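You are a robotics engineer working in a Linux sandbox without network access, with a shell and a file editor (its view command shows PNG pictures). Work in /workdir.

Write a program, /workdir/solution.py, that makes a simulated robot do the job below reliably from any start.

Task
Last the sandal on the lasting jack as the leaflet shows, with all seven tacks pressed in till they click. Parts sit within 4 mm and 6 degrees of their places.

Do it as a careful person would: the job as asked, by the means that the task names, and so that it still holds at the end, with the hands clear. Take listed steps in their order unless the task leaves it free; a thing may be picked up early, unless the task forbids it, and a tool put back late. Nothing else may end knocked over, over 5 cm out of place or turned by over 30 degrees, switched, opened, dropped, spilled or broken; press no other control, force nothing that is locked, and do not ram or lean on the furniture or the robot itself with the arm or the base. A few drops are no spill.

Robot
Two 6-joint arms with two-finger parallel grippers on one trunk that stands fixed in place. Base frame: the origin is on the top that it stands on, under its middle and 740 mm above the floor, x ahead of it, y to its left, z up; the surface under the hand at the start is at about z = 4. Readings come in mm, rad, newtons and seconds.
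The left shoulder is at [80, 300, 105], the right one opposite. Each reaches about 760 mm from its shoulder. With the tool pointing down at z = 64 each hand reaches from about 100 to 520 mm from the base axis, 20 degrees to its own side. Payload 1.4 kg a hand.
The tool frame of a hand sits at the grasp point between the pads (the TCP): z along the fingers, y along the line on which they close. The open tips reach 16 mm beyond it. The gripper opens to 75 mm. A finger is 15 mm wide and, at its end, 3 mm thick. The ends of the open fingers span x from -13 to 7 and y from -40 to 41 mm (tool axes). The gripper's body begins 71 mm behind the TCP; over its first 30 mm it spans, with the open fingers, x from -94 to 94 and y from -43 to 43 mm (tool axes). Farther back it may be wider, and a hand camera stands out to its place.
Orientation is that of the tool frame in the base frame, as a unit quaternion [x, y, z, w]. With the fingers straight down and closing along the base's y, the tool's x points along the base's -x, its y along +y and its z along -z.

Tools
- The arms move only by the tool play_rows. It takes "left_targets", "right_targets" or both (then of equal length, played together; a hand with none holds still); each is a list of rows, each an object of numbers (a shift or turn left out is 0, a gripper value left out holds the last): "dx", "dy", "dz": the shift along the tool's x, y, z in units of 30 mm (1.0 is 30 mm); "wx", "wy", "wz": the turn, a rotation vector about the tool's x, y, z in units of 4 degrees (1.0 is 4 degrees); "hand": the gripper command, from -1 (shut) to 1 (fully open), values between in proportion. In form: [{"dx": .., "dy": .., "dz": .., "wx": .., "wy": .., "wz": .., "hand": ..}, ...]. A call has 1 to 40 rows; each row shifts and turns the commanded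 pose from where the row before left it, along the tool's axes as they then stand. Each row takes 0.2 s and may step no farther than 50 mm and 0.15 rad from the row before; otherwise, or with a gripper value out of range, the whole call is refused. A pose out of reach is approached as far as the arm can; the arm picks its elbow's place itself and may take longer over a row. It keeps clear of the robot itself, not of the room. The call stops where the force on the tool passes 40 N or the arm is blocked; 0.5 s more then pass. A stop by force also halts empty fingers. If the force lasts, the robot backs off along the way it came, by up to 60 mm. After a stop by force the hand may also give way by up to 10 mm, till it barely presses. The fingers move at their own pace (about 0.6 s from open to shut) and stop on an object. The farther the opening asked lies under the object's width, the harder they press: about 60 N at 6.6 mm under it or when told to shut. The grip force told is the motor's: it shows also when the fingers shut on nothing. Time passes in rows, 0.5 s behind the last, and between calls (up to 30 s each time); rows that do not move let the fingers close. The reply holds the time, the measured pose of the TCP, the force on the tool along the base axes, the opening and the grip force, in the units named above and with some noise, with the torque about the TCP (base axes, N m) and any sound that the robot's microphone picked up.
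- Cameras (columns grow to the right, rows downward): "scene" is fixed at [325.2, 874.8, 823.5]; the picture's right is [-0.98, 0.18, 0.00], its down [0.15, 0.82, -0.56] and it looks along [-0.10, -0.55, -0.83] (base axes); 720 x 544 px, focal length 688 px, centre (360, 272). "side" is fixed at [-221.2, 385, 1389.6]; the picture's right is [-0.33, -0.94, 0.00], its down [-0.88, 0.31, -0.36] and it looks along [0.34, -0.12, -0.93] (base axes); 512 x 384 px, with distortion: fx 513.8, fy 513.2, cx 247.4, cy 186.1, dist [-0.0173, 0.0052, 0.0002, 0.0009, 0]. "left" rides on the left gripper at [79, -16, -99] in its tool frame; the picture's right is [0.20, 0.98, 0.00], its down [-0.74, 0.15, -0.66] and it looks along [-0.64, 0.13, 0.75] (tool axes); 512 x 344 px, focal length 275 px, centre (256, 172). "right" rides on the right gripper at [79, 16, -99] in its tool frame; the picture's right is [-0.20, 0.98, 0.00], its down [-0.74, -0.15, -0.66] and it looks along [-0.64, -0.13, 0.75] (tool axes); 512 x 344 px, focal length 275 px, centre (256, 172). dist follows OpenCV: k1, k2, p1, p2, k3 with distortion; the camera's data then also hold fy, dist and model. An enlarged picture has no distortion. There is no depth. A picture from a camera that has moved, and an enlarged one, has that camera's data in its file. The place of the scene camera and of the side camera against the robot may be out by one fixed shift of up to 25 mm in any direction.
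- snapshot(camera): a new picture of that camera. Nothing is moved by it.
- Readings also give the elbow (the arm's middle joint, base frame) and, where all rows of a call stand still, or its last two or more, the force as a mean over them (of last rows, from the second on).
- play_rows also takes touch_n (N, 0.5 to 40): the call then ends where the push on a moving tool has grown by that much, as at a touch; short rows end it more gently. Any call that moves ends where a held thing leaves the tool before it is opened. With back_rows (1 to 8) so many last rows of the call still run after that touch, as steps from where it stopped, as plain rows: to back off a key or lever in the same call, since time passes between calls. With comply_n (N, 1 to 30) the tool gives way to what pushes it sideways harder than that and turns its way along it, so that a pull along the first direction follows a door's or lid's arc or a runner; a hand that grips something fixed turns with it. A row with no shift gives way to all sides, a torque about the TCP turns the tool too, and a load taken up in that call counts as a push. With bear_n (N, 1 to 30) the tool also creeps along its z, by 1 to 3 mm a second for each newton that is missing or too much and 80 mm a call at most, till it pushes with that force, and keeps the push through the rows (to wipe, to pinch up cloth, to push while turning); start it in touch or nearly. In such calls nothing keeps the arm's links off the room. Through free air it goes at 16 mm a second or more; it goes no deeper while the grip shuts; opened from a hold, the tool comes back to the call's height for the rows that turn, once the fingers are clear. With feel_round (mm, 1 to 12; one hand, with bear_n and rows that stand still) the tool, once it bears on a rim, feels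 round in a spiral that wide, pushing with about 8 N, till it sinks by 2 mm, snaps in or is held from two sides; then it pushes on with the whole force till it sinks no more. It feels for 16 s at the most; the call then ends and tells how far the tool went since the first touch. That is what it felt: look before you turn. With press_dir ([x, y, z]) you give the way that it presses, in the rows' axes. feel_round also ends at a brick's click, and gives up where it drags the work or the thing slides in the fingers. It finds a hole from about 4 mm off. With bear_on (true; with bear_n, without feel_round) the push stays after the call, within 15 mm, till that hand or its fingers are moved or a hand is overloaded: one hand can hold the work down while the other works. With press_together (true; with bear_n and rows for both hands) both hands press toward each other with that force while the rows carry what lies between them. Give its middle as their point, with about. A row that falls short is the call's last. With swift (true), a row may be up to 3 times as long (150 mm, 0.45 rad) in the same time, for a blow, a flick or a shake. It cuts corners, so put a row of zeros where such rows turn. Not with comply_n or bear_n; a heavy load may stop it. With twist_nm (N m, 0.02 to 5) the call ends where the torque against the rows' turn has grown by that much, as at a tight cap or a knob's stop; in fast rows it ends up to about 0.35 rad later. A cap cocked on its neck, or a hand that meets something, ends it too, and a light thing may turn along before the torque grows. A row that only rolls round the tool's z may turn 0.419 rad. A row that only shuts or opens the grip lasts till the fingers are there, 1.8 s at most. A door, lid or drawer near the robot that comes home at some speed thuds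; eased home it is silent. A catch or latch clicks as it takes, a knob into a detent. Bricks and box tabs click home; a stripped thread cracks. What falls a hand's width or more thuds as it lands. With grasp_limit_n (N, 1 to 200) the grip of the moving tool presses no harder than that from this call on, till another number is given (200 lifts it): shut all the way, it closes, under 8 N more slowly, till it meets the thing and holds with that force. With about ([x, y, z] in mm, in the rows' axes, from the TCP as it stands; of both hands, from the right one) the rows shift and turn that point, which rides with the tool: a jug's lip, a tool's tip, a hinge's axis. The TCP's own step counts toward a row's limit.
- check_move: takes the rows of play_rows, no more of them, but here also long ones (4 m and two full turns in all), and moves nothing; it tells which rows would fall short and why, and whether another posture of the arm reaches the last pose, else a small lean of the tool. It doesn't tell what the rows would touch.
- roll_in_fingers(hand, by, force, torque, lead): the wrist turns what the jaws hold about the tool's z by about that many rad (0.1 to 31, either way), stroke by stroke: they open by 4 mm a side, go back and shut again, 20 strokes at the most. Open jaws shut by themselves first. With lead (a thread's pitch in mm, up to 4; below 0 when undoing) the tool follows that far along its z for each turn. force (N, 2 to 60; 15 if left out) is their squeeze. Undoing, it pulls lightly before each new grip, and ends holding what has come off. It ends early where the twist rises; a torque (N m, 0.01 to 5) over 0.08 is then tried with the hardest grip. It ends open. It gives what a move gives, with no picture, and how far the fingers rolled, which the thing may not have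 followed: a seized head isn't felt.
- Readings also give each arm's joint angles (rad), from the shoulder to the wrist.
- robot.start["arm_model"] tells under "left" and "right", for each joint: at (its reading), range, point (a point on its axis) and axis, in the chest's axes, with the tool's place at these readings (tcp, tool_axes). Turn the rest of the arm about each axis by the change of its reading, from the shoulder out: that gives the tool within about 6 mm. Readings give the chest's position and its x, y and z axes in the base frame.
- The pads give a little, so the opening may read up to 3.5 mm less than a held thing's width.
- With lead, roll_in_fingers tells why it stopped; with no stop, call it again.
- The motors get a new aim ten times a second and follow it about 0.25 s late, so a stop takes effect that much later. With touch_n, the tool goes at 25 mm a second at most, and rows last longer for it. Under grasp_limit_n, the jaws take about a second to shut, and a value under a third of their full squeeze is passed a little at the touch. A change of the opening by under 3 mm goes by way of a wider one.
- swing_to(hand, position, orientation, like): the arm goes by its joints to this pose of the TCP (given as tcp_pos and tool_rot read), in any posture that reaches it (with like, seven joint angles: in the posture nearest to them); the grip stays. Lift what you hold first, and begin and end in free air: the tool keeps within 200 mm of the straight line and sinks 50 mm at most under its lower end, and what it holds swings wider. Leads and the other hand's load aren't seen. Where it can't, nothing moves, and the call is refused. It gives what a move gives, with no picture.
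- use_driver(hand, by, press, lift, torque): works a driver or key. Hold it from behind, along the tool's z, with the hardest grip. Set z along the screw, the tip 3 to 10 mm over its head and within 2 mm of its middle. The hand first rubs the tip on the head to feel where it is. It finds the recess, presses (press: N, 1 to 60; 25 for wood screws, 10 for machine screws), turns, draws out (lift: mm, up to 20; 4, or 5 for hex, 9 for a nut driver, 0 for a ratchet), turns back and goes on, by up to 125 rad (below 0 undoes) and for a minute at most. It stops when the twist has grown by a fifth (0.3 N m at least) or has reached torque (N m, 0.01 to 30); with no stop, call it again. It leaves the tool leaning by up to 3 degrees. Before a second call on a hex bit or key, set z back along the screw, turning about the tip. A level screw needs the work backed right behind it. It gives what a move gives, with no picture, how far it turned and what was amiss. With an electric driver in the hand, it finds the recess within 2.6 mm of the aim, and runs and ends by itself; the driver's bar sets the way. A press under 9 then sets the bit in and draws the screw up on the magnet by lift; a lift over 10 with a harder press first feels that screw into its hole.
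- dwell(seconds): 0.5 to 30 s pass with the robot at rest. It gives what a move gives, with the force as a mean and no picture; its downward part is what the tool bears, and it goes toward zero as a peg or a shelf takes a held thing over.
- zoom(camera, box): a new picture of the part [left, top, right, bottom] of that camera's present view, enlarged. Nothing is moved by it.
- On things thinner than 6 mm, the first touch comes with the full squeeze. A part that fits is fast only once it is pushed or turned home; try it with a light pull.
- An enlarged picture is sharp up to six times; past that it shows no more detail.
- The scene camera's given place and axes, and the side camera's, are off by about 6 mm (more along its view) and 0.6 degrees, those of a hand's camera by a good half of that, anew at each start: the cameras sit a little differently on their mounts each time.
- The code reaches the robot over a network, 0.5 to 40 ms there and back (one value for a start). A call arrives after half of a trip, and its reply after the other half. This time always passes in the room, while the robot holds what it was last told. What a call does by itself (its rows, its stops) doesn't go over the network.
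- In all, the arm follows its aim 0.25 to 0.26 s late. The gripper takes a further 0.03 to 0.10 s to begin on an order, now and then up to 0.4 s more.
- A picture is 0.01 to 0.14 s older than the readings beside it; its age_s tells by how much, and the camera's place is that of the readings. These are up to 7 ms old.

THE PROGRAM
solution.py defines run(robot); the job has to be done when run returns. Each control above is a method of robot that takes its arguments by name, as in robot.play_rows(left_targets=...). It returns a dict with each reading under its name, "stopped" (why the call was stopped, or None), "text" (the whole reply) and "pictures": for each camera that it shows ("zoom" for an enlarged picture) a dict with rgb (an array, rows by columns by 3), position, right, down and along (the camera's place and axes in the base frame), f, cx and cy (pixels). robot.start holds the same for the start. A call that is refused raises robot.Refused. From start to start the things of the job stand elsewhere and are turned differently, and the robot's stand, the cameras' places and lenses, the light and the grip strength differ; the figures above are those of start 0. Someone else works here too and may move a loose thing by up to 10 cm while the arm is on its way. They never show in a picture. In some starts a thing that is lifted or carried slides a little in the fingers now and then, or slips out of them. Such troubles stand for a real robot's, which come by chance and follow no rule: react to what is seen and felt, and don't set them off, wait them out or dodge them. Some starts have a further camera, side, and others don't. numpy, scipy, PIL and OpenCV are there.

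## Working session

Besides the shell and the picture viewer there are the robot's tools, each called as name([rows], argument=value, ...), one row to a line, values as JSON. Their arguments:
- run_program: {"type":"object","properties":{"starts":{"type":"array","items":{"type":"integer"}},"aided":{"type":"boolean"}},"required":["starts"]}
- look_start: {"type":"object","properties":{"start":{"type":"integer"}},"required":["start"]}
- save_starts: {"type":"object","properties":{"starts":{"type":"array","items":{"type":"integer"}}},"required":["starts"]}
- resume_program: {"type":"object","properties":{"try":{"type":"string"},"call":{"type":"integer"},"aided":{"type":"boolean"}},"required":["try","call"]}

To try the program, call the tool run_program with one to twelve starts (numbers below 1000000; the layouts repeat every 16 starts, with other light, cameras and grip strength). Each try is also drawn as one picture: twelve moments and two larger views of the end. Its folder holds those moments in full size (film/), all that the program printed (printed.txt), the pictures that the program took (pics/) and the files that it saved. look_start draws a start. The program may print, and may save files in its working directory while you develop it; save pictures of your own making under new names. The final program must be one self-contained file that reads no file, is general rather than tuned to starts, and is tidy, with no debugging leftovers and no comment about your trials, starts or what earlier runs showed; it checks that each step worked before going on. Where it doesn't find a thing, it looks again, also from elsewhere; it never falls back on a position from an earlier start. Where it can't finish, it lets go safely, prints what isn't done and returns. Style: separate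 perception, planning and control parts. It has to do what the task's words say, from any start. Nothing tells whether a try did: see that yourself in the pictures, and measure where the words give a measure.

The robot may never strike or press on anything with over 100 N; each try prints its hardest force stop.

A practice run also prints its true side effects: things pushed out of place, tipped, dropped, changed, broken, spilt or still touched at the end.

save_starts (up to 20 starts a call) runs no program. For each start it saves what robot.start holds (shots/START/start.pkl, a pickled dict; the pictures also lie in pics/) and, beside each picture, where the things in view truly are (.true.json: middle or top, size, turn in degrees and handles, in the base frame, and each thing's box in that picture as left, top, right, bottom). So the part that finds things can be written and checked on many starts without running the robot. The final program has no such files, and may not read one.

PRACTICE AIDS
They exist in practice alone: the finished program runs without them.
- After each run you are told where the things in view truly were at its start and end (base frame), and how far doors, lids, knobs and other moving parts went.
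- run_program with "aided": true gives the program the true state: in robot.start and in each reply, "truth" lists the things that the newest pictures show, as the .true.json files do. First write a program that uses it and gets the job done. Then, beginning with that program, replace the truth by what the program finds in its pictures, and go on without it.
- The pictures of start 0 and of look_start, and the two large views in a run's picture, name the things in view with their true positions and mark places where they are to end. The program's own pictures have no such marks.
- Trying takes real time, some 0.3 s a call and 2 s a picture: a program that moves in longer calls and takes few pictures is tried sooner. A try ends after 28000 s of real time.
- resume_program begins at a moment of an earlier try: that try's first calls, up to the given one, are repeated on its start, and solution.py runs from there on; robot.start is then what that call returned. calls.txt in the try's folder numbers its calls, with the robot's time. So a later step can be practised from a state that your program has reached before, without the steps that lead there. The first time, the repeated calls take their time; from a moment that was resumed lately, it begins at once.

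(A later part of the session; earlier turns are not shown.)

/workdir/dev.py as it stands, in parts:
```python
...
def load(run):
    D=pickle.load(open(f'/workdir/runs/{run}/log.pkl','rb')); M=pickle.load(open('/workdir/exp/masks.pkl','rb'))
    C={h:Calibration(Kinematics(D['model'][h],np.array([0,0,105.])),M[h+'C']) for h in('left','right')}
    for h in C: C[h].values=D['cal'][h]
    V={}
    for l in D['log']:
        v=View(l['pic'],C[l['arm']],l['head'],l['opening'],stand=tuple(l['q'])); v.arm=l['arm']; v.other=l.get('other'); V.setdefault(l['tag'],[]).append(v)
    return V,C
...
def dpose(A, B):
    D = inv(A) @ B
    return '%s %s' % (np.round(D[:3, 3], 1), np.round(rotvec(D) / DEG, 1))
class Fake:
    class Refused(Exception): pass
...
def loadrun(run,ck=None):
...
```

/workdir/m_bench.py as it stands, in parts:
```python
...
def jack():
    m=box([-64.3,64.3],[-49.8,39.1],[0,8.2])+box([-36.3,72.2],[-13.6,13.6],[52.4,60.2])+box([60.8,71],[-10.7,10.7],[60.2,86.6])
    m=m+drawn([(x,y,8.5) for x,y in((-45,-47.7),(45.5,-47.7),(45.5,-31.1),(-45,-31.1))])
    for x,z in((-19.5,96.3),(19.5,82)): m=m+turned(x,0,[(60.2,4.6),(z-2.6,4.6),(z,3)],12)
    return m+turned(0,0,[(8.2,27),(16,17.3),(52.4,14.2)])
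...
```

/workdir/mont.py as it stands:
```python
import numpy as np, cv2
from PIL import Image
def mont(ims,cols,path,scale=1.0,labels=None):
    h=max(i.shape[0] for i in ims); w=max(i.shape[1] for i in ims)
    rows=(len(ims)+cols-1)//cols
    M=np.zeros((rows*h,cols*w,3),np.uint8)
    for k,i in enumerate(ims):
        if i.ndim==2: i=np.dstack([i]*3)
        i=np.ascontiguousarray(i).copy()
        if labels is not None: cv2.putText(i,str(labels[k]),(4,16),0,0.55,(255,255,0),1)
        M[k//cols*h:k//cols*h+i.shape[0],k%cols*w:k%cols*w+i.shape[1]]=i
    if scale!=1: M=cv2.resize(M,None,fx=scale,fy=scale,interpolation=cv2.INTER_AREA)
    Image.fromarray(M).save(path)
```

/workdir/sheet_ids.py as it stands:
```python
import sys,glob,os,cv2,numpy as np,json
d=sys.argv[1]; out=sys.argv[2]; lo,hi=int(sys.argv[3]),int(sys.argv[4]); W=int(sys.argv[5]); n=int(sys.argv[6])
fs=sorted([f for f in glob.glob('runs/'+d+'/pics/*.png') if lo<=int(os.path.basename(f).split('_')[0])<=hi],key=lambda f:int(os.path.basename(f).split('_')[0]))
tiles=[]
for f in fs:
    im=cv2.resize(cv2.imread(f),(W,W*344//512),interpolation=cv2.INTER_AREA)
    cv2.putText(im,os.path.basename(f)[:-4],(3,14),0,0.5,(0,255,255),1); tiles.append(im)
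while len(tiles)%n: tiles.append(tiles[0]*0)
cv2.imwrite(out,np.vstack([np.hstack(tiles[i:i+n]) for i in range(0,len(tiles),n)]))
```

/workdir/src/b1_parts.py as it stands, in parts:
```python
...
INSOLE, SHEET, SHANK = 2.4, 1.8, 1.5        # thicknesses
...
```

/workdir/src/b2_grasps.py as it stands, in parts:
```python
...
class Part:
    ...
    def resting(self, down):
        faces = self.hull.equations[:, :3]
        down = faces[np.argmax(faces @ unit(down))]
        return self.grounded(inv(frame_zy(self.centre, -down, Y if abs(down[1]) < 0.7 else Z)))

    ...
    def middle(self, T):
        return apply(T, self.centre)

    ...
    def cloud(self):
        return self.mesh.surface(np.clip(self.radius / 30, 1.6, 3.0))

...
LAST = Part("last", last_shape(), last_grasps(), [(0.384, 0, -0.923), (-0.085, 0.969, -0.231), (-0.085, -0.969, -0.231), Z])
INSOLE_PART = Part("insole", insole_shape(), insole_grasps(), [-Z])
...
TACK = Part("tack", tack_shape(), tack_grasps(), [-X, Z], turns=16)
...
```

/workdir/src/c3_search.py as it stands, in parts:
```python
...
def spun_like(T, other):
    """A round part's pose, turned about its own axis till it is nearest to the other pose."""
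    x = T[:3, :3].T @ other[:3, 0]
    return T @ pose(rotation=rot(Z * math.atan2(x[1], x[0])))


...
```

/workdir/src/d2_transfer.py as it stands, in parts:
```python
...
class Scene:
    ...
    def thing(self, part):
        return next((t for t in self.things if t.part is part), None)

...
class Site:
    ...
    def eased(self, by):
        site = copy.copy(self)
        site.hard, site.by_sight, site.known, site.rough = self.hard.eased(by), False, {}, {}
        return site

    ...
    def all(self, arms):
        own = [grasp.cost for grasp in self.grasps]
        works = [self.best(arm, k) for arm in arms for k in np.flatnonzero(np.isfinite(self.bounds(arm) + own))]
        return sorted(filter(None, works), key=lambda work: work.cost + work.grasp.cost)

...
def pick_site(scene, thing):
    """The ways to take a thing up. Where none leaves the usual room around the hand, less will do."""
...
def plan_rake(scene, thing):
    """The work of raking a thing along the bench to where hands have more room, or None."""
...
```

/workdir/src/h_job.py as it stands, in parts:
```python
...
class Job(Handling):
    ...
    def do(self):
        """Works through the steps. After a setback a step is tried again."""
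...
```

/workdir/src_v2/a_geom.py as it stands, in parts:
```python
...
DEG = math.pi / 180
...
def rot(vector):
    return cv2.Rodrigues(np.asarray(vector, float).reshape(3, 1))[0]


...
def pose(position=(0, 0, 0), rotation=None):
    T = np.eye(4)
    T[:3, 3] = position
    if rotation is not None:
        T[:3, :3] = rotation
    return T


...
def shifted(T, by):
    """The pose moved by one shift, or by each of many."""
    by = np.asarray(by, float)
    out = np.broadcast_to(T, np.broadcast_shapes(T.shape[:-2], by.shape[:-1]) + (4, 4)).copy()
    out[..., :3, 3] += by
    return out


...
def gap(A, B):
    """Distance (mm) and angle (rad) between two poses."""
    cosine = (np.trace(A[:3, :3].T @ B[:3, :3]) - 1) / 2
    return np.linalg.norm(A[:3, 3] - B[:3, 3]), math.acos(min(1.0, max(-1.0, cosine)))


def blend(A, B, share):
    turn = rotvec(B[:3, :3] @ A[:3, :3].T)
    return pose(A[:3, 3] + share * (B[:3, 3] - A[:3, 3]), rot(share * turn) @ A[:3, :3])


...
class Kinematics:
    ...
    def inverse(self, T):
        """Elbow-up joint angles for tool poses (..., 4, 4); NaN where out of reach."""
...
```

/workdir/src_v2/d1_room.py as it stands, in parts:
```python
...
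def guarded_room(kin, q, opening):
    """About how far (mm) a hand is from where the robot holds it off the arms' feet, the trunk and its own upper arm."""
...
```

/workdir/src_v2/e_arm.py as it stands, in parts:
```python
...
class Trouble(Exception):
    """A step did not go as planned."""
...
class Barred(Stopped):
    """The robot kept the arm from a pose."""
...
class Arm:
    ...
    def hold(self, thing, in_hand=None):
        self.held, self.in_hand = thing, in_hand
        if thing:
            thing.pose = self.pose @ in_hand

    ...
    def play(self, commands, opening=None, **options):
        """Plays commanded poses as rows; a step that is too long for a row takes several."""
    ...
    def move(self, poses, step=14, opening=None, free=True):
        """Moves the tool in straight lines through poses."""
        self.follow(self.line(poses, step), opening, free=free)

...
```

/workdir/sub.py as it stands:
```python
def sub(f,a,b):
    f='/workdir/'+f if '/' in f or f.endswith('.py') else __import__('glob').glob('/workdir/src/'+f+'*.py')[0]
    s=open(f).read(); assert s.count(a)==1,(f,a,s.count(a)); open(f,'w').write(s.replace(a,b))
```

```bash
cd /workdir && sed -n 30,80p src/d1_room.py; sed -n 103,135p src/d1_room.py; grep -n "def margin" -A6 src/a_geom.py; grep -n "def spun_like" -A8 src/*.py | cut -d- -f3-; sed -n 7,44p src/d2_transfer.py; sed -n 354,421p src/d2_transfer.py; sed -n 621,633p src/d2_transfer.py; sed -n 694,710p src/d2_transfer.py; sed -n 746,765p src/d2_transfer.py
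```

```text
    """Points on the surfaces that a hand must keep clear of, each with the room to leave around it."""

    def __init__(self, clouds, floor=0.0):
        clouds = list(clouds) + [(np.full((1, 3), 1e4), 0)]
        self.points = np.concatenate([points for points, _ in clouds]).astype(np.float32)
        self.slack = np.concatenate([np.full(len(points), slack) for points, slack in clouds] + [[0.0]])
        self.most_slack = max(slack for _, slack in clouds)
        self.tree, self.floor = cKDTree(self.points, balanced_tree=False, compact_nodes=False), floor

    def eased(self, by):
        """The same obstacles with less room to leave around them."""
        eased = copy.copy(self)
        eased.slack, eased.most_slack, eased.floor = self.slack - by, self.most_slack - by, self.floor - by
        return eased

    def ball_room(self, centres, radii):
        distance, index = self.tree.query(centres, distance_upper_bound=np.max(radii) + AMPLE + self.most_slack, eps=0.03)
        return np.minimum(np.minimum(distance - self.slack[index], centres[..., 2] - self.floor) - radii, AMPLE)

    def finger_room(self, tool, opening):
        points = (self.points - tool[:3, 3].astype(np.float32)) @ tool[:3, :3].astype(np.float32)
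        x, off, z = points[:, 0], np.abs(points[:, 1]) - opening / 2, points[:, 2]
        near = np.flatnonzero((np.abs(z + 30) < 68) & (np.abs(off - 14) < 38) & (np.abs(x + 40) < 72))
        if not len(near):
            return AMPLE
        x, off, z = x[near], off[near], z[near]
        rear, front, inner, outer = (np.interp(-z, -FINGER_SECTIONS[:, 0], FINGER_SECTIONS[:, k]) for k in (1, 2, 3, 4))
        beyond = np.maximum.reduce([z - FINGERTIP, -76 - z, 0.76 * (rear - x), x - front, inner - off, off - outer])
        return min((beyond - self.slack[near] - 0.015 * np.maximum(FINGERTIP - z, 0)).min(), AMPLE)

    def hand_room(self, tools, opening, balls):
        """The room (mm) around a hand at each of these tool poses."""
        room = np.minimum(self.ball_room(carried(tools, balls[:, :3]), balls[:, 3] + 3).min(1),
                          tip_height(tools, opening) - self.floor)
        near = self.ball_room(carried(tools, FINGER_BALLS[:, :3]), FINGER_BALLS[:, 3] + opening / 2).min(1) < 14
        for n in np.flatnonzero(near):
            room[n] = min(room[n], self.finger_room(tools[n], opening))
        return room


def tip_height(tools, opening):
    """How high the fingers' lowest point is; what lies far behind the tips counts as a little lower."""
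    up = tools[..., 2, :]
    heights = up[..., [0, 2]] @ FINGER_CORNERS[:, [0, 2]].T - 0.015 * (FINGERTIP - FINGER_CORNERS[:, 2])
    return (heights - np.abs(up[..., 1:2]) * (FINGER_CORNERS[:, 1] + np.asarray(opening)[..., None] / 2)).min(-1) + up[..., 3]


GUARDED_BALLS = np.array([(0, -2, 10, 11), (0, 2, 10, 11), (-60, 0, -45, 35), (0, 0, -85, 47), (80, 0, -85, 16),
                          (-80, -40, -80, 16), (-80, 40, -80, 16), (-44, 0, -130, 32)], float)


def posture_room(arm, q, opening, obstacles, load=None):
    """The room (mm) around an arm, its hand and its load (points in the tool frame) in each posture."""
    links, tools, wrist = link_balls(arm, q)
    outer = np.r_[arm.balls[:13], FINGER_BALLS + [0, 0, 0, opening / 4]]
    rooms = [obstacles.hand_room(tools, opening, arm.balls),
             obstacles.ball_room(links[:, 3:], LINK_RADII[3:] + 6).min(1),
             np.linalg.norm((wrist - arm.kin.base)[:, :2], axis=1) - 60]
    if load is not None:
        rooms.append(obstacles.ball_room(carried(tools, load), 2.0).min(1))
        outer = np.r_[outer, np.c_[load[::6], np.full(len(load[::6]), 12)]]
    apart = np.linalg.norm(carried(tools, outer[:, :3])[:, :, None] - links[:, None, :11], axis=3)
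    rooms.append((apart - outer[:, 3:] - LINK_RADII[:11]).min((1, 2)) + 6)
    return np.min(rooms, 0)


@functools.lru_cache(16)
def finger_cloud(opening):
    return fingers(opening).surface(4)


def ball_cloud(centres, radii):
    index = np.arange(70) + 0.5
    height, angle = 1 - index / 35, index * 2.39996
    sphere = np.c_[np.sqrt(1 - height ** 2)[:, None] * np.c_[np.cos(angle), np.sin(angle)], height]
    return (centres[:, None] + radii[:, None, None] * sphere).reshape(-1, 3)


def hand_clouds(arm, tool, opening):
    return [(apply(tool, finger_cloud(2 * round(opening / 2))), 4.5),
            (ball_cloud(apply(tool, arm.balls[:, :3]), arm.balls[:, 3]), 7.0)]


def arm_clouds(arm, q, opening):
186:    def margin(self, q):
187-        """How far (rad) the nearest joint is from its end; negative beyond it or out of reach."""
188-        room = np.minimum(q - self.low, self.high - q).min(-1)
189-        return np.where(np.isnan(room), -9.0, room)
src/c3_search.py:260:def spun_like(T, other):
    """A round part's pose, turned about its own axis till it is nearest to the other pose."""
    x = T[:3, :3].T @ other[:3, 0]
    return T @ pose(rotation=rot(Z * math.atan2(x[1], x[0])))


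def squeezed(in_hand, planned):
    """Where shutting fingers leave a part: as planned, but for where it was in the plane of the pads."""
    change = in_hand @ inv(planned)
class Thing:
    def __init__(self, part, T, placed=False):
        self.part, self.pose, self.placed = part, T, placed
        self.missed = []    # the poses of the grasps that have failed on it
        self.asides = self.fetches = 0      # how often it was to be set aside, and to be fetched

    @property
    def middle(self):
        return self.part.middle(self.pose)

    @property
    def lowest(self):
        return apply(self.pose, self.part.corners)[:, 2].min()

    @property
    def leaning(self):
        if self.part is TACK:
            return 0.2 < abs(self.pose[2, 2]) < 0.95
        return all(abs(np.dot(rest[2, :3], self.pose[2, :3])) < 0.995 for rest in self.part.rests)

    @property
    def cloud(self):
        return apply(self.pose, self.part.cloud)

    @property
    def light(self):
        """Whether a finger may brush it."""
        return not self.placed and self.part is not LAST

    def lies_on(self, other):
        """Whether it lies on a larger thing, or leans on it."""
        points, under = self.cloud[::3], other.cloud
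        away, nearest = cKDTree(under).query(points, distance_upper_bound=4)
        near = np.isfinite(away)
        raised = self.middle[2] > other.lowest or self.part in (VAMP, BAND)
        return self.part.radius < other.part.radius and raised and near.any() and (points[near, 2] - under[nearest[near], 2]).max() > 0


def escape(thing, others):
    """The least level shift after which none of the others overhangs a thing, or None."""
    cell, own = 2.5, thing.cloud
    corner = own[:, :2].min(0) - 8 * cell
    tops = np.full((np.ptp(own[:, :2], axis=0) / cell).astype(int) + 17, -np.inf)
    for other in others:
        cells = np.floor((other.cloud[:, :2] - corner) / cell).astype(int)
        near = ((cells >= 0) & (cells < tops.shape)).all(1)
        np.maximum.at(tops, tuple(cells[near].T), other.cloud[near, 2])

    def free(shift):
        return (tops[tuple((((own + shift)[:, :2] - corner) / cell).astype(int).T)] < own[:, 2] + 2).all()

    if free(0 * Z):
        return 0 * Z
    for far in (4, 8, 13):
        ways = np.array([way for way in compass(12) if free(far * way)])
        if len(ways):
            return (far + 2) * ways[np.argmax(ways @ ways.sum(0))]
    return None


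def pick_site(scene, thing):
    """The ways to take a thing up. Where none leaves the usual room around the hand, less will do."""
    part, lowest = thing.part, thing.lowest
    floor = lowest if part.radius < 60 or lowest < 6 else 0.0
    clouds, soft = ([(points[points[:, 2] > floor + 2.5], slack) for points, slack in clouds]
                    for clouds in (scene.hard_clouds([thing], close=lowest > 70), scene.soft_clouds([thing])))
    hard, soft = Obstacles(clouds, floor - 0.01), Obstacles(soft, -1e4)
    aside = [shifted(thing.pose, [70 * d + 30 * Z, 50 * d + 12 * Z, 20 * d + 8 * Z, 0 * Z]) for d in compass(12)]

    def passable(way):
        return not scrapes(part, [blend(a, b, share) for a, b in zip(way[:2], way[1:]) for share in (0, 0.3, 0.6, 1)], hard)

    up, shift = [lifted(thing.pose, (45, 25, 10, 0))], escape(thing, [t for t in scene.lying([thing]) if t.light])
    if part is not LAST and shift is not None and shift.any():
        up = list(filter(passable, [shifted(thing.pose, [shift + 45 * Z, shift + 20 * Z, shift + 2 * Z, 0 * Z])])) or up
    covered_over = not (part is LAST and thing.pose[2, 2] > 0.98) and scrapes(part, lifted(thing.pose, np.arange(20, 55, 5)), hard, -3)
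    for less, sideways in itertools.product((0, 1.7, 3.4, 5), (True,) if covered_over else (False, True)):
        ways = list(filter(passable, aside)) or up if sideways else up
        grasps = [g._replace(cost=g.cost + less + 1.5 * sum(np.less(gap(g.pose, bad), (8, 0.4)).all() for bad in thing.missed))
                  for g in usable_grasps(part)]
        hard = Obstacles([(points, max(slack - less, -1)) for points, slack in clouds], floor - 0.01) if less else hard
        turns = part.turns[::2] if sideways and part is TACK else part.turns
        site = Site(part, [way @ turn for way in ways for turn in turns], hard, soft,
                    spares=(24, 12, 7), grasps=grasps, by_sight=part.radius < 60)
        if np.isfinite(site.least_cost(scene.arms)):
            break
    return site


def rakes(scene, thing, direction, hard):
    """Grasps in which the shut fingertips stand on the bench just behind a thing, or inside it, to drive it along a direction."""
    part, count, grasps = thing.part, 900, []
    down = unit(np.c_[CHANCE.normal(0, 0.7, (count, 2)), -np.ones(count)])
    tools = np.array([frame_zy([0, 0, 0], z, y) for z, y in zip(down, CHANCE.normal(size=(count, 3)))])
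    tools = shifted(tools, np.r_[thing.middle[:2], hard.floor + 0.1] - [lowest_spot(tool) for tool in tools])
    tools = shifted(tools, np.outer(hard.floor + 0.1 - tip_height(tools, 0), Z))
    tools = tools[np.max([arm.margin(arm.kin.inverse(tools)) for arm in scene.arms], 0) > 0.1]
    room = hard.ball_room(carried(tools, scene.arms[0].balls[:, :3]), scene.arms[0].balls[:, 3]).min(1)
    for tool in tools[np.argsort(-room)[:60]]:
        sweep = inv(thing.pose) @ shifted(tool, np.outer(np.arange(-part.radius - 24, part.radius, 3), direction))
        rooms = np.array([part_obstacles(part).finger_room(T, 0) for T in sweep])
        for k in np.flatnonzero((rooms[:-4] > 3.5) & (rooms[1:-3] <= 3.5) & (rooms[4:] < 0)):
            grasps.append(Grasp(sweep[k], 0, sweep[k, :3, 2], True, 1 + tool[2, 2]))
    return grasps


def plan_retreat(scene, arm, direction):
    """The pose to which an open hand draws back: against the direction, unless another way has more room."""
    obstacles, choices = Obstacles(scene.hard_clouds(close=True) + scene.soft_clouds()), []
    for k, (share, way) in enumerate(itertools.product((1, 0.6, 0.35), (direction, arm.pose[:3, 2], -Z))):
        tools = shifted(arm.pose, -share * BACKINGS[:, None] * way)
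        q = arm.kin.inverse(tools)
        if arm.margin(q[1:]).min() > 0:
            room = posture_room(arm, q, arm.opening, obstacles)
            lack = np.minimum(room[0] + 0.1 * share * BACKINGS, 2.5) - room
            choices.append((max(lack.max(), 1) + 0.1 * k + 1.0 * (way is not direction), tools[-1]))
    return min(choices, key=lambda choice: choice[0], default=(0, arm.pose))[1]


def plan_pick(scene, thing, goal):
    """How best to take up a thing that is to go to the goal, be it with a change of hold on the way, or only aside."""
    source = pick_site(scene, thing)
    if goal is None:
        holds = thinned(source.all(scene.arms))
        relay = holds and plan_relay(scene, thing, holds, None)
        return relay[1] if relay else None
    direct = plan_direct(scene.arms, source, goal)
    if direct and direct[0] < 5:
        return direct[1]
    holds = source.all(scene.arms)
    change = plan_change_of_hold(scene, thing, holds, goal)
    if direct and (not change or direct[0] < change[0] + 3):
        return direct[1]
    return change[1] if change else next(iter(holds), None)


def watch_posts(scene, arm, middle, postures, load):
    """Postures, each with a cost, from which an arm can watch a place while the other one works in these postures."""
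    count, worker = 6000, arm.partner
    outward = unit(np.c_[CHANCE.normal(size=(count, 2)), 0.1 + np.abs(CHANCE.normal(size=count))])
    distance = CHANCE.uniform(230, 430, count)
    q = sightlines(arm, middle, outward, distance)
    cost = joint_span(q, arm.q) / 900 + distance / 400
    good = np.flatnonzero(arm.margin(q) > 0.12)
    rays = middle + outward[good, None] * distance[good, None, None] * np.linspace(0.1, 1, 16)[:, None]
    apart = np.linalg.norm(rays[:, :, None] - link_balls(worker, postures[0])[0], axis=3) - LINK_RADII
    good = good[apart.min((1, 2), initial=AMPLE) > 15]
    busy = [(points, slack + 20) for posture in postures for points, slack in arm_clouds(worker, posture, worker.opening)]
    busy += [(carried(worker.kin.forward(postures), load).reshape(-1, 3), 25.0)]
    obstacles, chosen = Obstacles(scene.hard_clouds() + scene.soft_clouds() + busy), []
    for k in good[np.argsort(cost[good])]:
        if len(chosen) < 20 and (outward[chosen] @ outward[k] < 0.965).all() and posture_room(arm, q[k][None], OPEN, obstacles)[0] > 14:
            chosen.append(k)
    return [(q[k], cost[k]) for k in chosen]
```

```bash
cd /workdir && python sheet_ids.py 063_start151 /tmp/b.png 332 560 240 8; cat dev.py | head -70
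```

```text
import pickle,sys,time,os
import numpy as np
from mont import mont
import glob
_src=''.join(open(f).read() for f in sorted(glob.glob('/workdir/src/*.py'))); open('/tmp/all_%d.py'%os.getuid(),'w').write(_src); exec(compile(_src,'/tmp/all_%d.py'%os.getuid(),'exec'))
np.set_printoptions(suppress=True,precision=2,linewidth=170)
def load(run):
    D=pickle.load(open(f'/workdir/runs/{run}/log.pkl','rb')); M=pickle.load(open('/workdir/exp/masks.pkl','rb'))
    C={h:Calibration(Kinematics(D['model'][h],np.array([0,0,105.])),M[h+'C']) for h in('left','right')}
    for h in C: C[h].values=D['cal'][h]
    V={}
    for l in D['log']:
        v=View(l['pic'],C[l['arm']],l['head'],l['opening'],stand=tuple(l['q'])); v.arm=l['arm']; v.other=l.get('other'); V.setdefault(l['tag'],[]).append(v)
    return V,C
def ortho(v,T,xr,yr,sc=4,step=10,gamma=0.7):
    """plane z=0 of frame T; x to the right, y up"""
    xs=np.arange(xr[0],xr[1],1/sc); ys=np.arange(yr[1],yr[0],-1/sc)
    G=np.stack(list(np.meshgrid(xs,ys))+[np.zeros((len(ys),len(xs)))],-1)
    p=v.project(apply(T,G)).astype(np.float32)
    im=cv2.remap(v.rgb,p[...,0],p[...,1],cv2.INTER_CUBIC); im=(255*(im/255.)**gamma).astype(np.uint8)
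    o=im.copy()
    for x in range(int(np.ceil(xr[0]/step))*step,int(xr[1])+1,step):
        u=int(round((x-xr[0])*sc)); cv2.line(o,(u,0),(u,len(ys)),(255,255,0) if x==0 else (255,255,255),1)
        if x%(2*step)==0: cv2.putText(im,str(x),(u+1,len(ys)-3),0,0.35,(255,255,0),1); cv2.putText(o,str(x),(u+1,len(ys)-3),0,0.35,(255,255,0),1)
    for y in range(int(np.ceil(yr[0]/step))*step,int(yr[1])+1,step):
        u=int(round((yr[1]-y)*sc)); cv2.line(o,(0,u),(len(xs),u),(255,255,0) if y==0 else (255,255,255),1)
        if y%(2*step)==0: cv2.putText(im,str(y),(1,u-2),0,0.35,(255,255,0),1); cv2.putText(o,str(y),(1,u-2),0,0.35,(255,255,0),1)
    return cv2.addWeighted(im,0.7,o,0.3,0)
def plane(o,x,y): return pose(o,np.column_stack([x,y,np.cross(x,y)]))

def overlay(v,items,up=1,gamma=0.8,crop=None):
    im=(255*(v.rgb/255.)**gamma).astype(np.uint8)
    if up!=1: im=cv2.resize(im,None,fx=up,fy=up,interpolation=cv2.INTER_CUBIC)
    cols=[(255,0,255),(0,255,255),(255,255,0),(255,128,0),(0,0,255),(255,255,255)]; P=[]
    for k,(m,T) in enumerate(items):
        o=Outline(m,T,v,spacing=4/up)
        for p in np.round((o.pixels+0.5)*up-0.5).astype(int): im[p[1],p[0]]=cols[k%6]; im[min(p[1]+1,len(im)-1),p[0]]=cols[k%6]; P.append(p)
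    return im
def tri(views,pix):
    return nearest_point(np.array([v.pose[:3,3] for v in views]),np.array([v.rays(p) for v,p in zip(views,pix)]))
def shapefit(build,P,scenes,levels=(4,3,2,1.3,0.9,0.6,0.45),psig=3.0,sig=None,posesig=(5,5,5,.1,.1,.1),keep=None,slip=(0.5,0.1),reg=None,verbose=True,spacing=4,minpx=2.0):
    """scenes: list of [T, views, (builder override)]; P dict of params (arrays ok). returns P, poses, slips"""
    keys=list(P); shp={k:np.shape(P[k]) for k in keys}
    x=np.concatenate([np.ravel(P[k]).astype(float) for k in keys]); x0=x.copy()
    ps=np.concatenate([np.full(np.size(P[k]),1.0)*np.ravel((sig or {}).get(k,psig)) for k in keys])
    def un(x):
        o={};i=0
        for k in keys:
            n=int(np.prod(shp[k])); o[k]=x[i:i+n].reshape(shp[k]) if shp[k] else x[i]; i+=n
        return o
    Ts=[s[0].copy() for s in scenes]; T0=[t.copy() for t in Ts]
    VV=[(si,v) for si,s in enumerate(scenes) for v in s[1]]
    st=list(dict.fromkeys((si,v.stand) for si,v in VV)); slips=np.zeros((len(st),6))
    n=len(x); N=n+6*len(Ts)+6*len(st)
    for level in levels:
        found=[]; xs=x.copy(); memo={}
        for si,v in VV:
            ar=getattr(v,'args',())
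            if ar not in memo: m0=build(un(x),*ar); memo[ar]=m0,np.array([(build(un(x+0.01*np.eye(n)[i]),*ar).points-m0.points)/0.01 for i in range(n)])
            m0,D=memo[ar]
            k=st.index((si,v.stand)); T=Ts[si]@twist(slips[k])
            o=Outline(m0,T,v,scenes[si][2] if len(scenes[si])>2 else (),spacing=spacing)
            if keep:
                kk=keep(o,v)
                for a in('ends','share','rim','pixels','normals','depth','points'): setattr(o,a,getattr(o,a)[kk])
            if len(o.points)<5: continue
            px=max(level*v.f/np.median(o.depth),minpx)
            found.append((si,v,k,o,px,D[:,o.ends[:,0]]*(1-o.share)+D[:,o.ends[:,1]]*o.share)+o.profiles(v,px*1.3))
        for narrow in (.55,.45,.38,.32):
            H=np.zeros((N,N)); g=np.zeros(N); good=cnt=0; ms=[]
```

View /tmp/b.png

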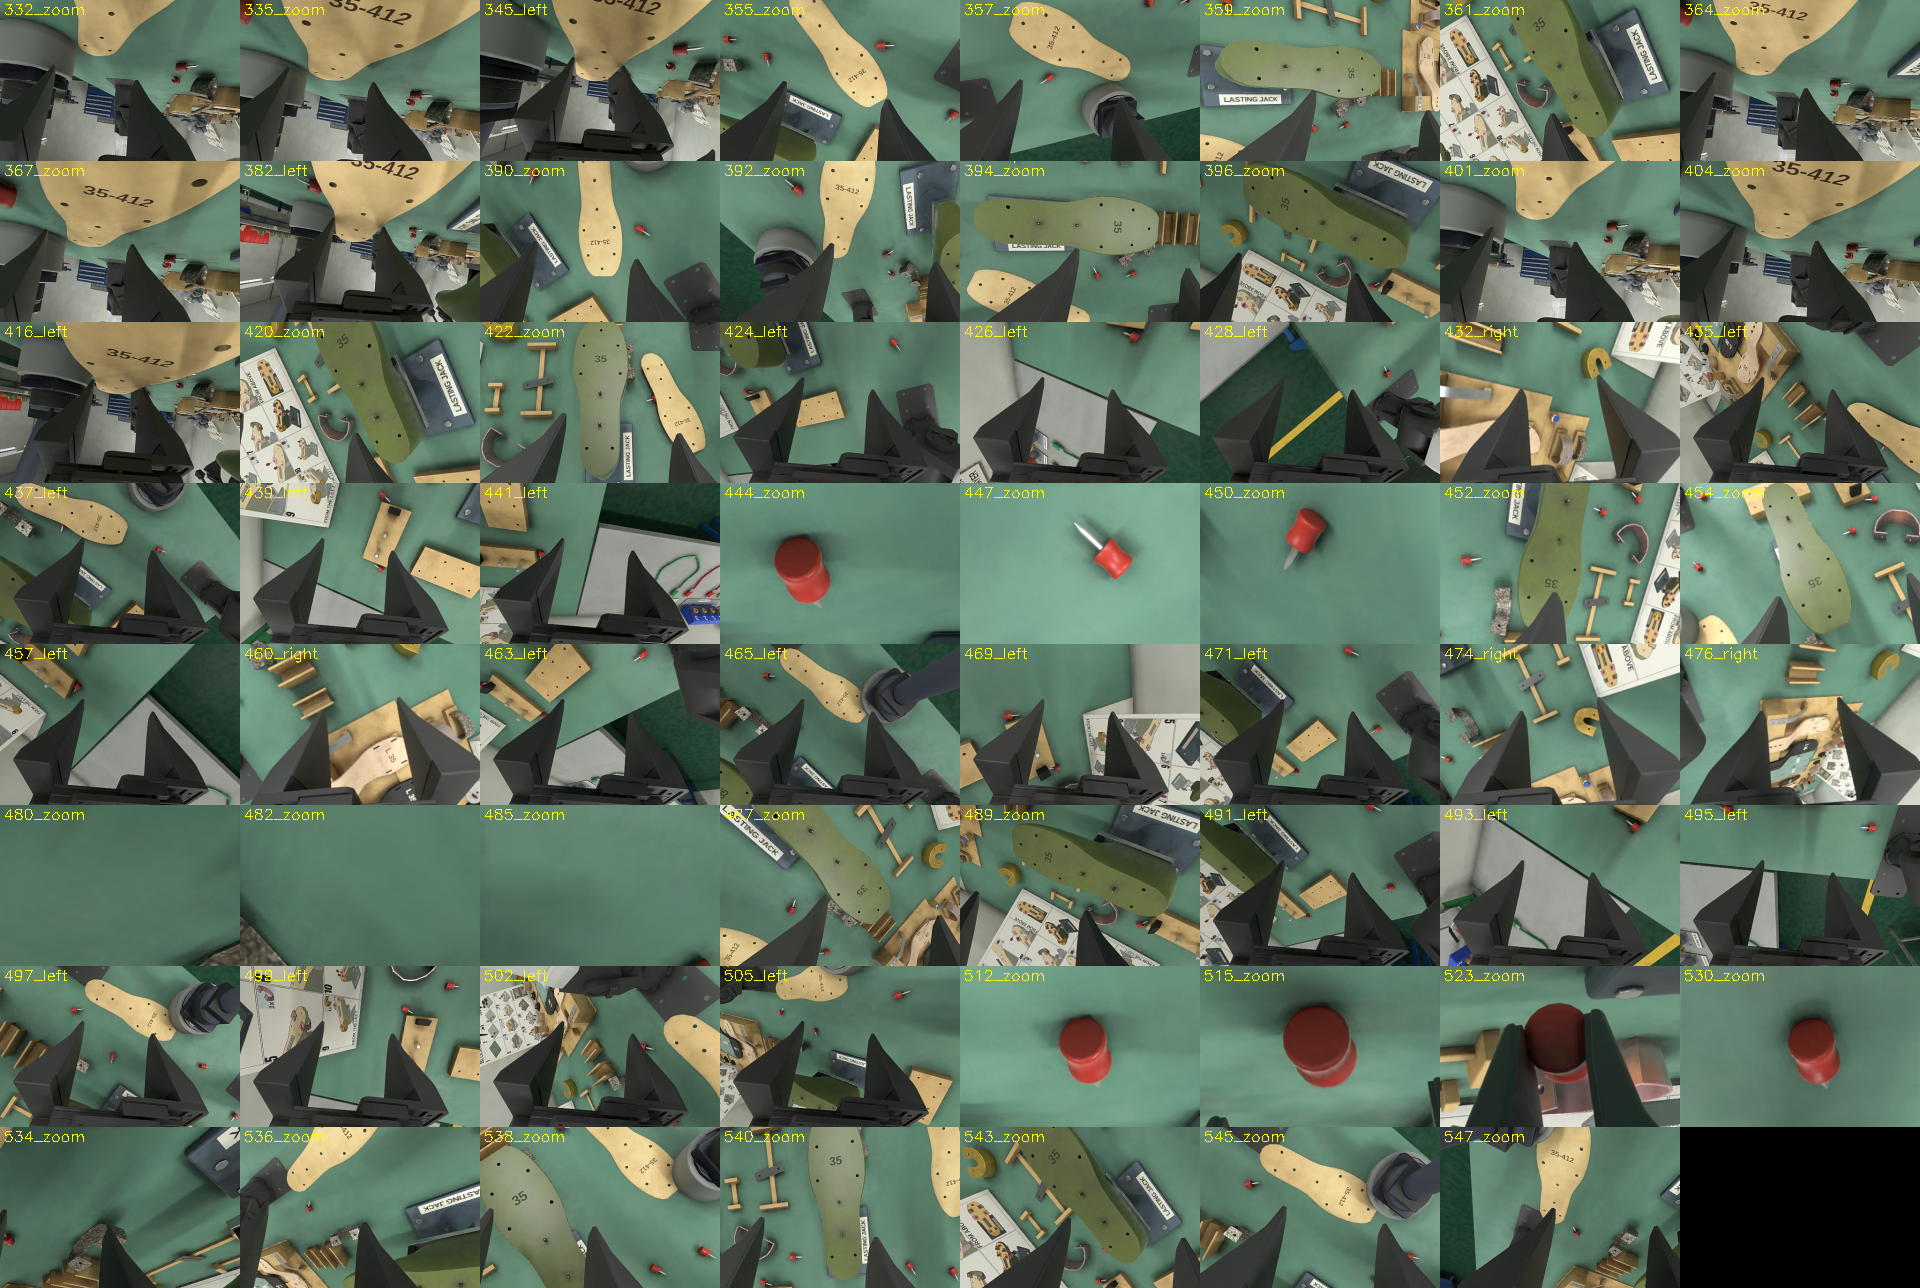

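```bash
cd /workdir && cp -r src src_v3 && python - <<'E'
from sub import sub
sub('h_','''        self.base = base.pose
        arm.hold(self.thing, held.pose)
''','''        self.base = base.pose
        arm.hold(self.thing, spun_like(held.pose, arm.in_hand) if part is TACK else held.pose)
''')
sub('d2','''    postures = worker.kin.inverse(tools)
    posts =''','''    postures = worker.kin.inverse(tools)
    postures[np.isnan(postures).any(1)] = worker.q
    posts =''')
sub('e_','''        if len(poses) > 1:
            self.move(poses[1:], step, free=False)
        self.trail = []
''','''        try:
            if len(poses) > 1:
                self.move(poses[1:], step, free=False)
        except (Barred, Refused):
            self.break_free(poses, step)
        self.trail = []

    def break_free(self, poses, step):
        """Leaves a posture at the edge of what the robot allows, as nearly through these poses as it lets the arm."""
        self.bias = np.zeros(6)
        for T in poses[1:]:
            aim = T @ inv(self.pose) @ self.resting()
            with contextlib.suppress(Barred):
                self.play([blend(self.command, aim, share) for share in eased(gap(self.command, aim)[0] / step)])
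        self.doubt = 1.0
        self.hold(self.held, self.in_hand)
''')
sub('e_','''class Stopped(Trouble):''','''class Refused(Trouble):
    """A move was not begun, as it leads beyond what the arm may do."""


class Stopped(Trouble):''')
sub('e_','''raise Trouble(f"the {self.name} arm cannot reach that far")''','''raise Refused(f"the {self.name} arm cannot reach that far")''')
sub('e_','''        """Asks the robot about a way that leads close to its own body, and bars the postures that it refuses."""
        rooms = guarded_room(self.kin, postures, self.opening)
        if rooms.min() < 40:
''','''        """Asks the robot about a way that leads close to its own body, and bars the postures that it refuses.

        Once it has refused several ways from the same posture, one that leads away from its body is simply tried.
        """
        rooms = guarded_room(self.kin, postures, self.opening)
        if rooms.min() < 40 and not (self.refusals[self.stand] > 2 and rooms[-1] > rooms[0]):
''')
sub('e_','''                raise Trouble(f"the {self.name} arm may not go so near the robot")''','''                self.refusals[self.stand] += 1
                raise Refused(f"the {self.name} arm may not go so near the robot")''')
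sub('e_','''        self.snapped = self.thudded = False ''','''        self.refusals = collections.Counter()
        self.snapped = self.thudded = False ''')
sub('e_','''                    raise Trouble(f"the {self.name} hand is held up")
''','''                    raise Trouble(f"the {self.name} hand is held up")
                if free and attempt > 3 and np.less(gap(now, self.pose), (0.6, 0.004)).all():
                    self.barred.append(self.kin.inverse(T))
                    raise Barred(f"the {self.name} hand does not turn as far as it should")
''')
sub('h_','MOST_TRIES = 12','MOST_TRIES = 24')
E
grep -n "INSOLE" -B1 -A3 src/b2_grasps.py | head -70; grep -n "upheavals\|def complete\|def lose" -A4 src/d2_transfer.py | head -50; sed -n 197,211p src/d2_transfer.py; grep -n "def checkpoint" -A22 *.py | head -40; cat t_smoke.py | head -20
```

```text
37-def insole_grasps():
38:    grasps = grasps_across((86, 0, 0), Y, -Z, 52.2, INSOLE, cost=2.0, touching=True)
39-    for x, cost in ((86, 0), (74, 0.4), (56, 1.0)):
40-        grasps += grasps_across((x, 0, 0), Y, -Z, 52.2, 6, cost=cost)
41-    return grasps
--
151-LAST = Part("last", last_shape(), last_grasps(), [(0.384, 0, -0.923), (-0.085, 0.969, -0.231), (-0.085, -0.969, -0.231), Z])
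152:INSOLE_PART = Part("insole", insole_shape(), insole_grasps(), [-Z])
153-SHANK_PART = Part("shank", shank_shape(), shank_grasps(), [-Z], turns=2)
154-VAMP = Part("vamp strap", strap_shape(VAMP_RIMS, 27), strap_grasps(VAMP_RIMS), [(0.417, 0, -0.909), X, -X, Z])
155-BAND = Part("toe band", strap_shape(BAND_RIMS, 24), strap_grasps(BAND_RIMS), [(0.234, 0, -0.972), X, -X, Z])
--
158-JACK_PART = Part("jack", JACK, [], [-Z])
159:PARTS, SLIDING = [LAST, INSOLE_PART, SHANK_PART, VAMP, BAND, HEEL, TACK], (VAMP, BAND, HEEL)
160-
161:PLACES = {LAST: pose(), INSOLE_PART: pose([0, 0, INSOLE]), SHANK_PART: pose([86, 0, INSOLE + SHANK]),
162-          VAMP: pose([140, 0, TAB_TOP]), BAND: pose([185, 0, TAB_TOP]), HEEL: pose([34, 0, TAB_TOP])}
63:    def lose(self, thing):
64-        self.things.remove(thing)
65-        self.lost.append(thing)
66-
67-    def tack_at(self, hole):
--
139:    def complete(self):
140-        return all(self.missing(part) <= 0 for part in PARTS)
141-
142-    @property
143:    def upheavals(self):
144-        """How often a thing was lost, or a large one taken from the bench, which may have hidden another."""
145-        return len(self.lost) + sum(t.placed and t.part in (LAST, INSOLE_PART) for t in self.things)
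146-
147-    def find(self, part, views, count, rejected, everywhere, on_sole):
def usable_grasps(part):
    """The grasps in which the closing fingers meet only what they are to hold, centred on it and with its true width."""
    grasps = []
    for grasp in part.grasps:
        x, y, z = apply(inv(grasp.pose), part.cloud).T
        rear, front, inner = (np.interp(-z, -FINGER_SECTIONS[:, 0], FINGER_SECTIONS[:, k]) for k in (1, 2, 3))
        between = (z < FINGERTIP) & (x > rear) & (x < front) & (np.abs(y) < grasp.width / 2 + 14)
        if between.any():
            low, high = (y + inner)[between].min(), (y - inner)[between].max()
            if high - low < min(grasp.width * 1.3 + 4, OPEN - 10):
                extra = min(abs(high - low - grasp.width) * 0.1, 0.6)
                grasps.append(grasp._replace(pose=grasp.pose @ pose(Y * (low + high) / 2), width=high - low, cost=grasp.cost + extra))
    return grasps


dev.py:113:def checkpoint(*a): pass
dev.py-114-def dpose(A, B):
dev.py-115-    D = inv(A) @ B
dev.py-116-    return '%s %s' % (np.round(D[:3, 3], 1), np.round(rotvec(D) / DEG, 1))
dev.py-117-class Fake:
dev.py-118-    class Refused(Exception): pass
dev.py-119-    def __init__(s,n):
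dev.py-120-        s.start=pickle.load(open(f'/workdir/shots/{n}/start.pkl','rb')); s.r=dict(s.start); s.calls=0; s.rows=0
dev.py-121-        s.T={h:pose(s.start[h+'_tcp_pos'],Rotation.from_quat(s.start[h+'_tool_rot']).as_matrix()) for h in('left','right')}
dev.py-122-        s.M={h:inv(s.T[h])@told_pose(s.start['pictures'][h]) for h in s.T}
dev.py-123-    def play_rows(s,**kw):
dev.py-124-        s.calls+=1
dev.py-125-        for h in s.T:
dev.py-126-            for r in kw.get(h+'_targets',[]):
dev.py-127-                v=np.array([r[k] for k in("dx","dy","dz","wx","wy","wz")])*([30]*3+[4*DEG]*3); s.rows+=1
dev.py-128-                assert np.linalg.norm(v[:3])<50 and np.linalg.norm(v[3:])<0.15,v
dev.py-129-                s.T[h]=s.T[h]@twist(v)
dev.py-130-                if 'hand' in r: s.r[h+'_opening']=(r['hand']+1)*37.5
dev.py-131-            s.r[h+'_tcp_pos']=s.T[h][:3,3]; s.r[h+'_tool_rot']=Rotation.from_matrix(s.T[h][:3,:3]).as_quat()
dev.py-132-        s.r['stopped']=None; s.r['text']=''
dev.py-133-        return s.r
dev.py-134-    def snapshot(s,camera):
dev.py-135-        s.calls+=1; C=s.T[camera]@s.M[camera]
--
devwrap.py:37:def checkpoint(job, tag):
devwrap.py-38-    S = dict(tag=tag, calls=_STATE['calls'], jack=job.scene.jack, model=job.robot.start['arm_model'], chest=job.robot.start['chest position'],
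devwrap.py-39-             things=[(t.part.name, {k: v for k, v in vars(t).items() if k != 'part'}) for t in job.scene.things],
devwrap.py-40-             job={k: v for k, v in vars(job).items() if k not in ('robot', 'arms', 'scene', 'views', 'tries', 'sought')}, arms=[])
devwrap.py-41-    for a in job.arms:
devwrap.py-42-        d = {k: v for k, v in vars(a).items() if k not in ('robot', 'kin', 'calibration', 'held', 'lens', 'partner')}
devwrap.py-43-        d['grasp'] = a.grasp and tuple(a.grasp)
devwrap.py-44-        d.update(hue=a.calibration.bench_hue, klevel=a.kin.level, values=a.calibration.values, told_mount=a.calibration.told_mount, held=job.scene.things.index(a.held) if a.held else None,
devwrap.py-45-                 lens={k: v for k, v in a.lens.items() if k != 'rgb'})
devwrap.py-46-        S['arms'].append(d)
devwrap.py-47-    os.makedirs('ck', exist_ok=True); pickle.dump(S, open('ck/%04d.pkl' % _STATE['calls'], 'wb')); say('CHECKPOINT', tag, resource.getrusage(0).ru_maxrss // 1024, 'MB')
devwrap.py-48-    tr = _STATE.get('truth') or []; tr = tr.get('things', []) if isinstance(tr, dict) else tr
devwrap.py-49-    if tr and tag == 'after step': say('TRUE', ' '.join('%s(%d %d %d %d/%d)' % (t['name'].split()[-1][:4], *t['centre'], t.get('yaw', 0), t.get('tilt', 0)) for t in tr if 'centre' in t and 85 < t['centre'][2] < 170 and abs(t['centre'][0] - job.scene.jack[0, 3]) < 70 and 'leaflet' not in t['name']))
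devwrap.py-50-def restore(robot, S):
devwrap.py-51-    robot.start = dict(robot.start, arm_model=S['model'], pictures={a['name']: dict(a['lens'], rgb=np.zeros((344, 512, 3), np.uint8)) for a in S['arms']})
devwrap.py-52-    robot.start['chest position'] = S['chest']
from dev import *
import dev,resource
dev.say=lambda *a:None
job,V=loadrun('047_start38','0043'); sc=job.scene; V=[v for v in V if v.call<=43]; sc.things=[]
t0=time.process_time(); j=find_jack(V[:16]); print(j.merit,time.process_time()-t0)
print(blind_spot(V,sc.jack,sc.footprints(),[],False))
for p in (LAST,INSOLE_PART,HEEL,BAND,VAMP,SHANK_PART,TACK):
    F=sc.find(p,V,sc.missing(p),[],False,False); sc.things+=[Thing(p,f.pose) for f in F if f.merit>.68]; print(p.name,[round(f.merit,2) for f in F],round(time.process_time()-t0),resource.getrusage(0).ru_maxrss//1024)
print(plan_view(sc,job.arms,np.array([300,400,0.]),50)[0].name, len(sc.find(TACK,V[:4],1,[],False,True)))
```

```bash
cd /workdir && ls runs/059_start110/ck | head -8 | tr '\n' ' ' && timeout 200 python - <<'E'
from dev import *
import dev,os
ck=sorted(os.listdir('runs/059_start110/ck'))
for c in ck:
    S=pickle.load(open('runs/059_start110/ck/'+c,'rb'))
    if any(n=='last' and d['placed'] for n,d in S['things']): break
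job,V=loadrun('059_start110',c[:-4]); sc=job.scene
print(sc.jack[:3,3])
for a in job.arms: a.refusals=collections.Counter()
ins=sc.thing(INSOLE_PART); print('centroid',INSOLE_PART.cloud.mean(0),INSOLE_PART.centre)
P=INSOLE_PART.cloud
print([(x,round(np.ptp(P[abs(P[:,0]-x)<1.5,1]),1)) for x in range(56,140,6)])
sc.things=[sc.thing(LAST),ins]
for xy,yaw in (((73,-109),99),((130,60),45),((150,-100),110)):
    T=pose([0,0,INSOLE],rot(Z*yaw*DEG)); T=shifted(T,(np.r_[xy,0]-INSOLE_PART.middle(T))*[1,1,0]); ins.pose=T
    t0=time.time(); s=pick_site(sc,ins); W=s.all(sc.arms)
    print(xy,[(w.arm.name,round(w.cost,1),round(w.grasp.cost,1),w.grasp.pose[:3,3].round().tolist(),w.grasp.pose[:3,2].round(2).tolist(),w.grasp.touching) for w in W[:5]],round(time.time()-t0,1))
    for k in range(2):
        w=plan_rake(sc,ins); print('  rake',w and (w.arm.name,(w.way[0,:3,3]-w.way[-1,:3,3]).round()),round(time.time()-t0,1))
a=job.arms[0]; p0=a.pose; a.break_free([a.pose,shifted(a.pose,20*Z),shifted(a.pose,20*Z)],8); print(dpose(p0,a.pose))
E
sed -n 1,36p src/b2_grasps.py
```

```text
0053.pkl 0071.pkl 0083.pkl 0105.pkl 0116.pkl 0136.pkl 0143.pkl 0180.pkl [282.67  34.17  -0.  ]
centroid [122.66  -0.    -1.21] [113.    0.   -1.2]
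[(56, np.float64(51.7)), (62, np.float64(51.8)), (68, np.float64(51.9)), (74, np.float64(52.0)), (80, np.float64(52.1)), (86, np.float64(52.2)), (92, np.float64(53.3)), (98, np.float64(54.4)), (104, np.float64(56.6)), (110, np.float64(59.6)), (116, np.float64(63.8)), (122, np.float64(66.2)), (128, np.float64(69.7)), (134, np.float64(58.4))]
(73, -109) [] 1.4
  rake ('right', array([ 43., -25.,   0.])) 2.7
  rake ('left', array([ 43., -25.,   0.])) 4.0
(130, 60) [('left', np.float64(0.1), np.float64(2.2), [91.0, -0.0, 14.0], [-0.5, 0.0, -0.87], True)] 0.2
  rake ('right', array([ 0., 50.,  0.])) 1.7
  rake ('left', array([ 0., 85.,  0.])) 3.2
(150, -100) [('right', np.float64(0.1), np.float64(2.1), [84.0, -0.0, 15.0], [0.26, 0.0, -0.97], True), ('left', np.float64(0.1), np.float64(2.1), [88.0, -0.0, 15.0], [-0.26, 0.0, -0.97], True), ('right', np.float64(0.1), np.float64(2.2), [86.0, 0.0, 14.0], [0.0, 0.0, -1.0], True), ('right', np.float64(0.1), np.float64(2.2), [81.0, -0.0, 14.0], [0.5, 0.0, -0.87], True), ('left', np.float64(0.1), np.float64(2.2), [91.0, -0.0, 14.0], [-0.5, 0.0, -0.87], True)] 0.2
  rake ('left', array([-25., -43.,   0.])) 1.2
  rake ('right', array([-25., -43.,   0.])) 2.1


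# ======================================================================
# How each part can be held, how it can lie, and the way to its place
# ======================================================================

Grasp = collections.namedtuple("Grasp", "pose width approach touching cost made", defaults=[False])
TILTS = (-45, -30, -15, 0, 15, 30, 45)


def grasps_across(centre, closing, approach, width, reach, tilts=TILTS, cost=0.0, touching=False):
    """Grasps about one line of closing: the fingertips pass the centre by the reach, along the approach.

    Touching grasps are those whose fingertips come down on what the part lies on.
    """
    closing = unit(closing)
    approach = unit(approach - closing * np.dot(approach, closing))
    grasps = []
    for tilt, side in itertools.product(tilts, (1, -1)):
        R = frame_zy(centre, rot(closing * tilt * DEG) @ approach, side * closing)[:3, :3]
        middle = R @ [0.5, 0, min(10, FINGERTIP - reach / 2)]
        ahead = ((FINGER_CORNERS[:16] * [1, 0, 1] @ R.T - middle) @ approach).max()
        origin = np.array(centre) - middle + approach * (reach - ahead)
        grasps.append(Grasp(pose(origin, R), width, approach, touching, cost + 0.4 * (tilt / 45) ** 2))
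    return grasps


def last_grasps():
    grasps = []
    for x, cost in ((74, 0), (62, 0.2), (86, 0.4), (48, 0.8)):
        grasps += grasps_across((x, 0, 0), Y, -Z, 51.6, 26, (-60,) + TILTS + (60,), cost)
    for (x, depth, cost), side in itertools.product(((136, 42, 2), (146, 38, 2.5), (160, 33, 3.5)), (-1, 1)):
        grasps += grasps_across((x, 0, -depth / 2), Z, side * Y, depth, 5, cost=cost)
    return grasps

Traceback (most recent call last):
  File "<stdin>", line 20, in <module>
  File "/tmp/all_1000.py", line 2666, in break_free
    self.play([blend(self.command, aim, share) for share in eased(gap(self.command, aim)[0] / step)])
    ~~~~~~~~~^^^^^^^^^^^^^^^^^^^^^^^^^^^^^^^^^^^^^^^^^^^^^^^^^^^^^^^^^^^^^^^^^^^^^^^^^^^^^^^^^^^^^^^^
  File "/tmp/all_1000.py", line 2538, in play
    reply = self.robot.play_rows(**{self.name + "_targets": rows[first:first + 40]}, **options)
            ^^^^^^^^^^^^^^^^^^^^
AttributeError: 'R' object has no attribute 'play_rows'
```

```bash
cd /workdir && python - <<'E'
import cv2,numpy as np,glob
ims=[cv2.imread(glob.glob(f'runs/063_start151/pics/{n}_*.png')[0]) for n in (345,382,416)]
f=cv2.imread(glob.glob('runs/063_start151/film/08_*')[0]); f=cv2.resize(f[180:480,150:600],(512,344))
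cv2.imwrite('/tmp/c.png',np.vstack([np.hstack(ims[:2]),np.hstack([ims[2],f])]))
E
grep -h "shut insole" -A1 runs/*/printed.txt | grep -v "^--" | cut -c1-120 | awk 'NR%2==1{a=$0;next}{print a" || "$0}' | tail -12; grep -l "PICK insole.*+2\.[0-9]" runs/*/printed.txt
```

```text
(no output)
```

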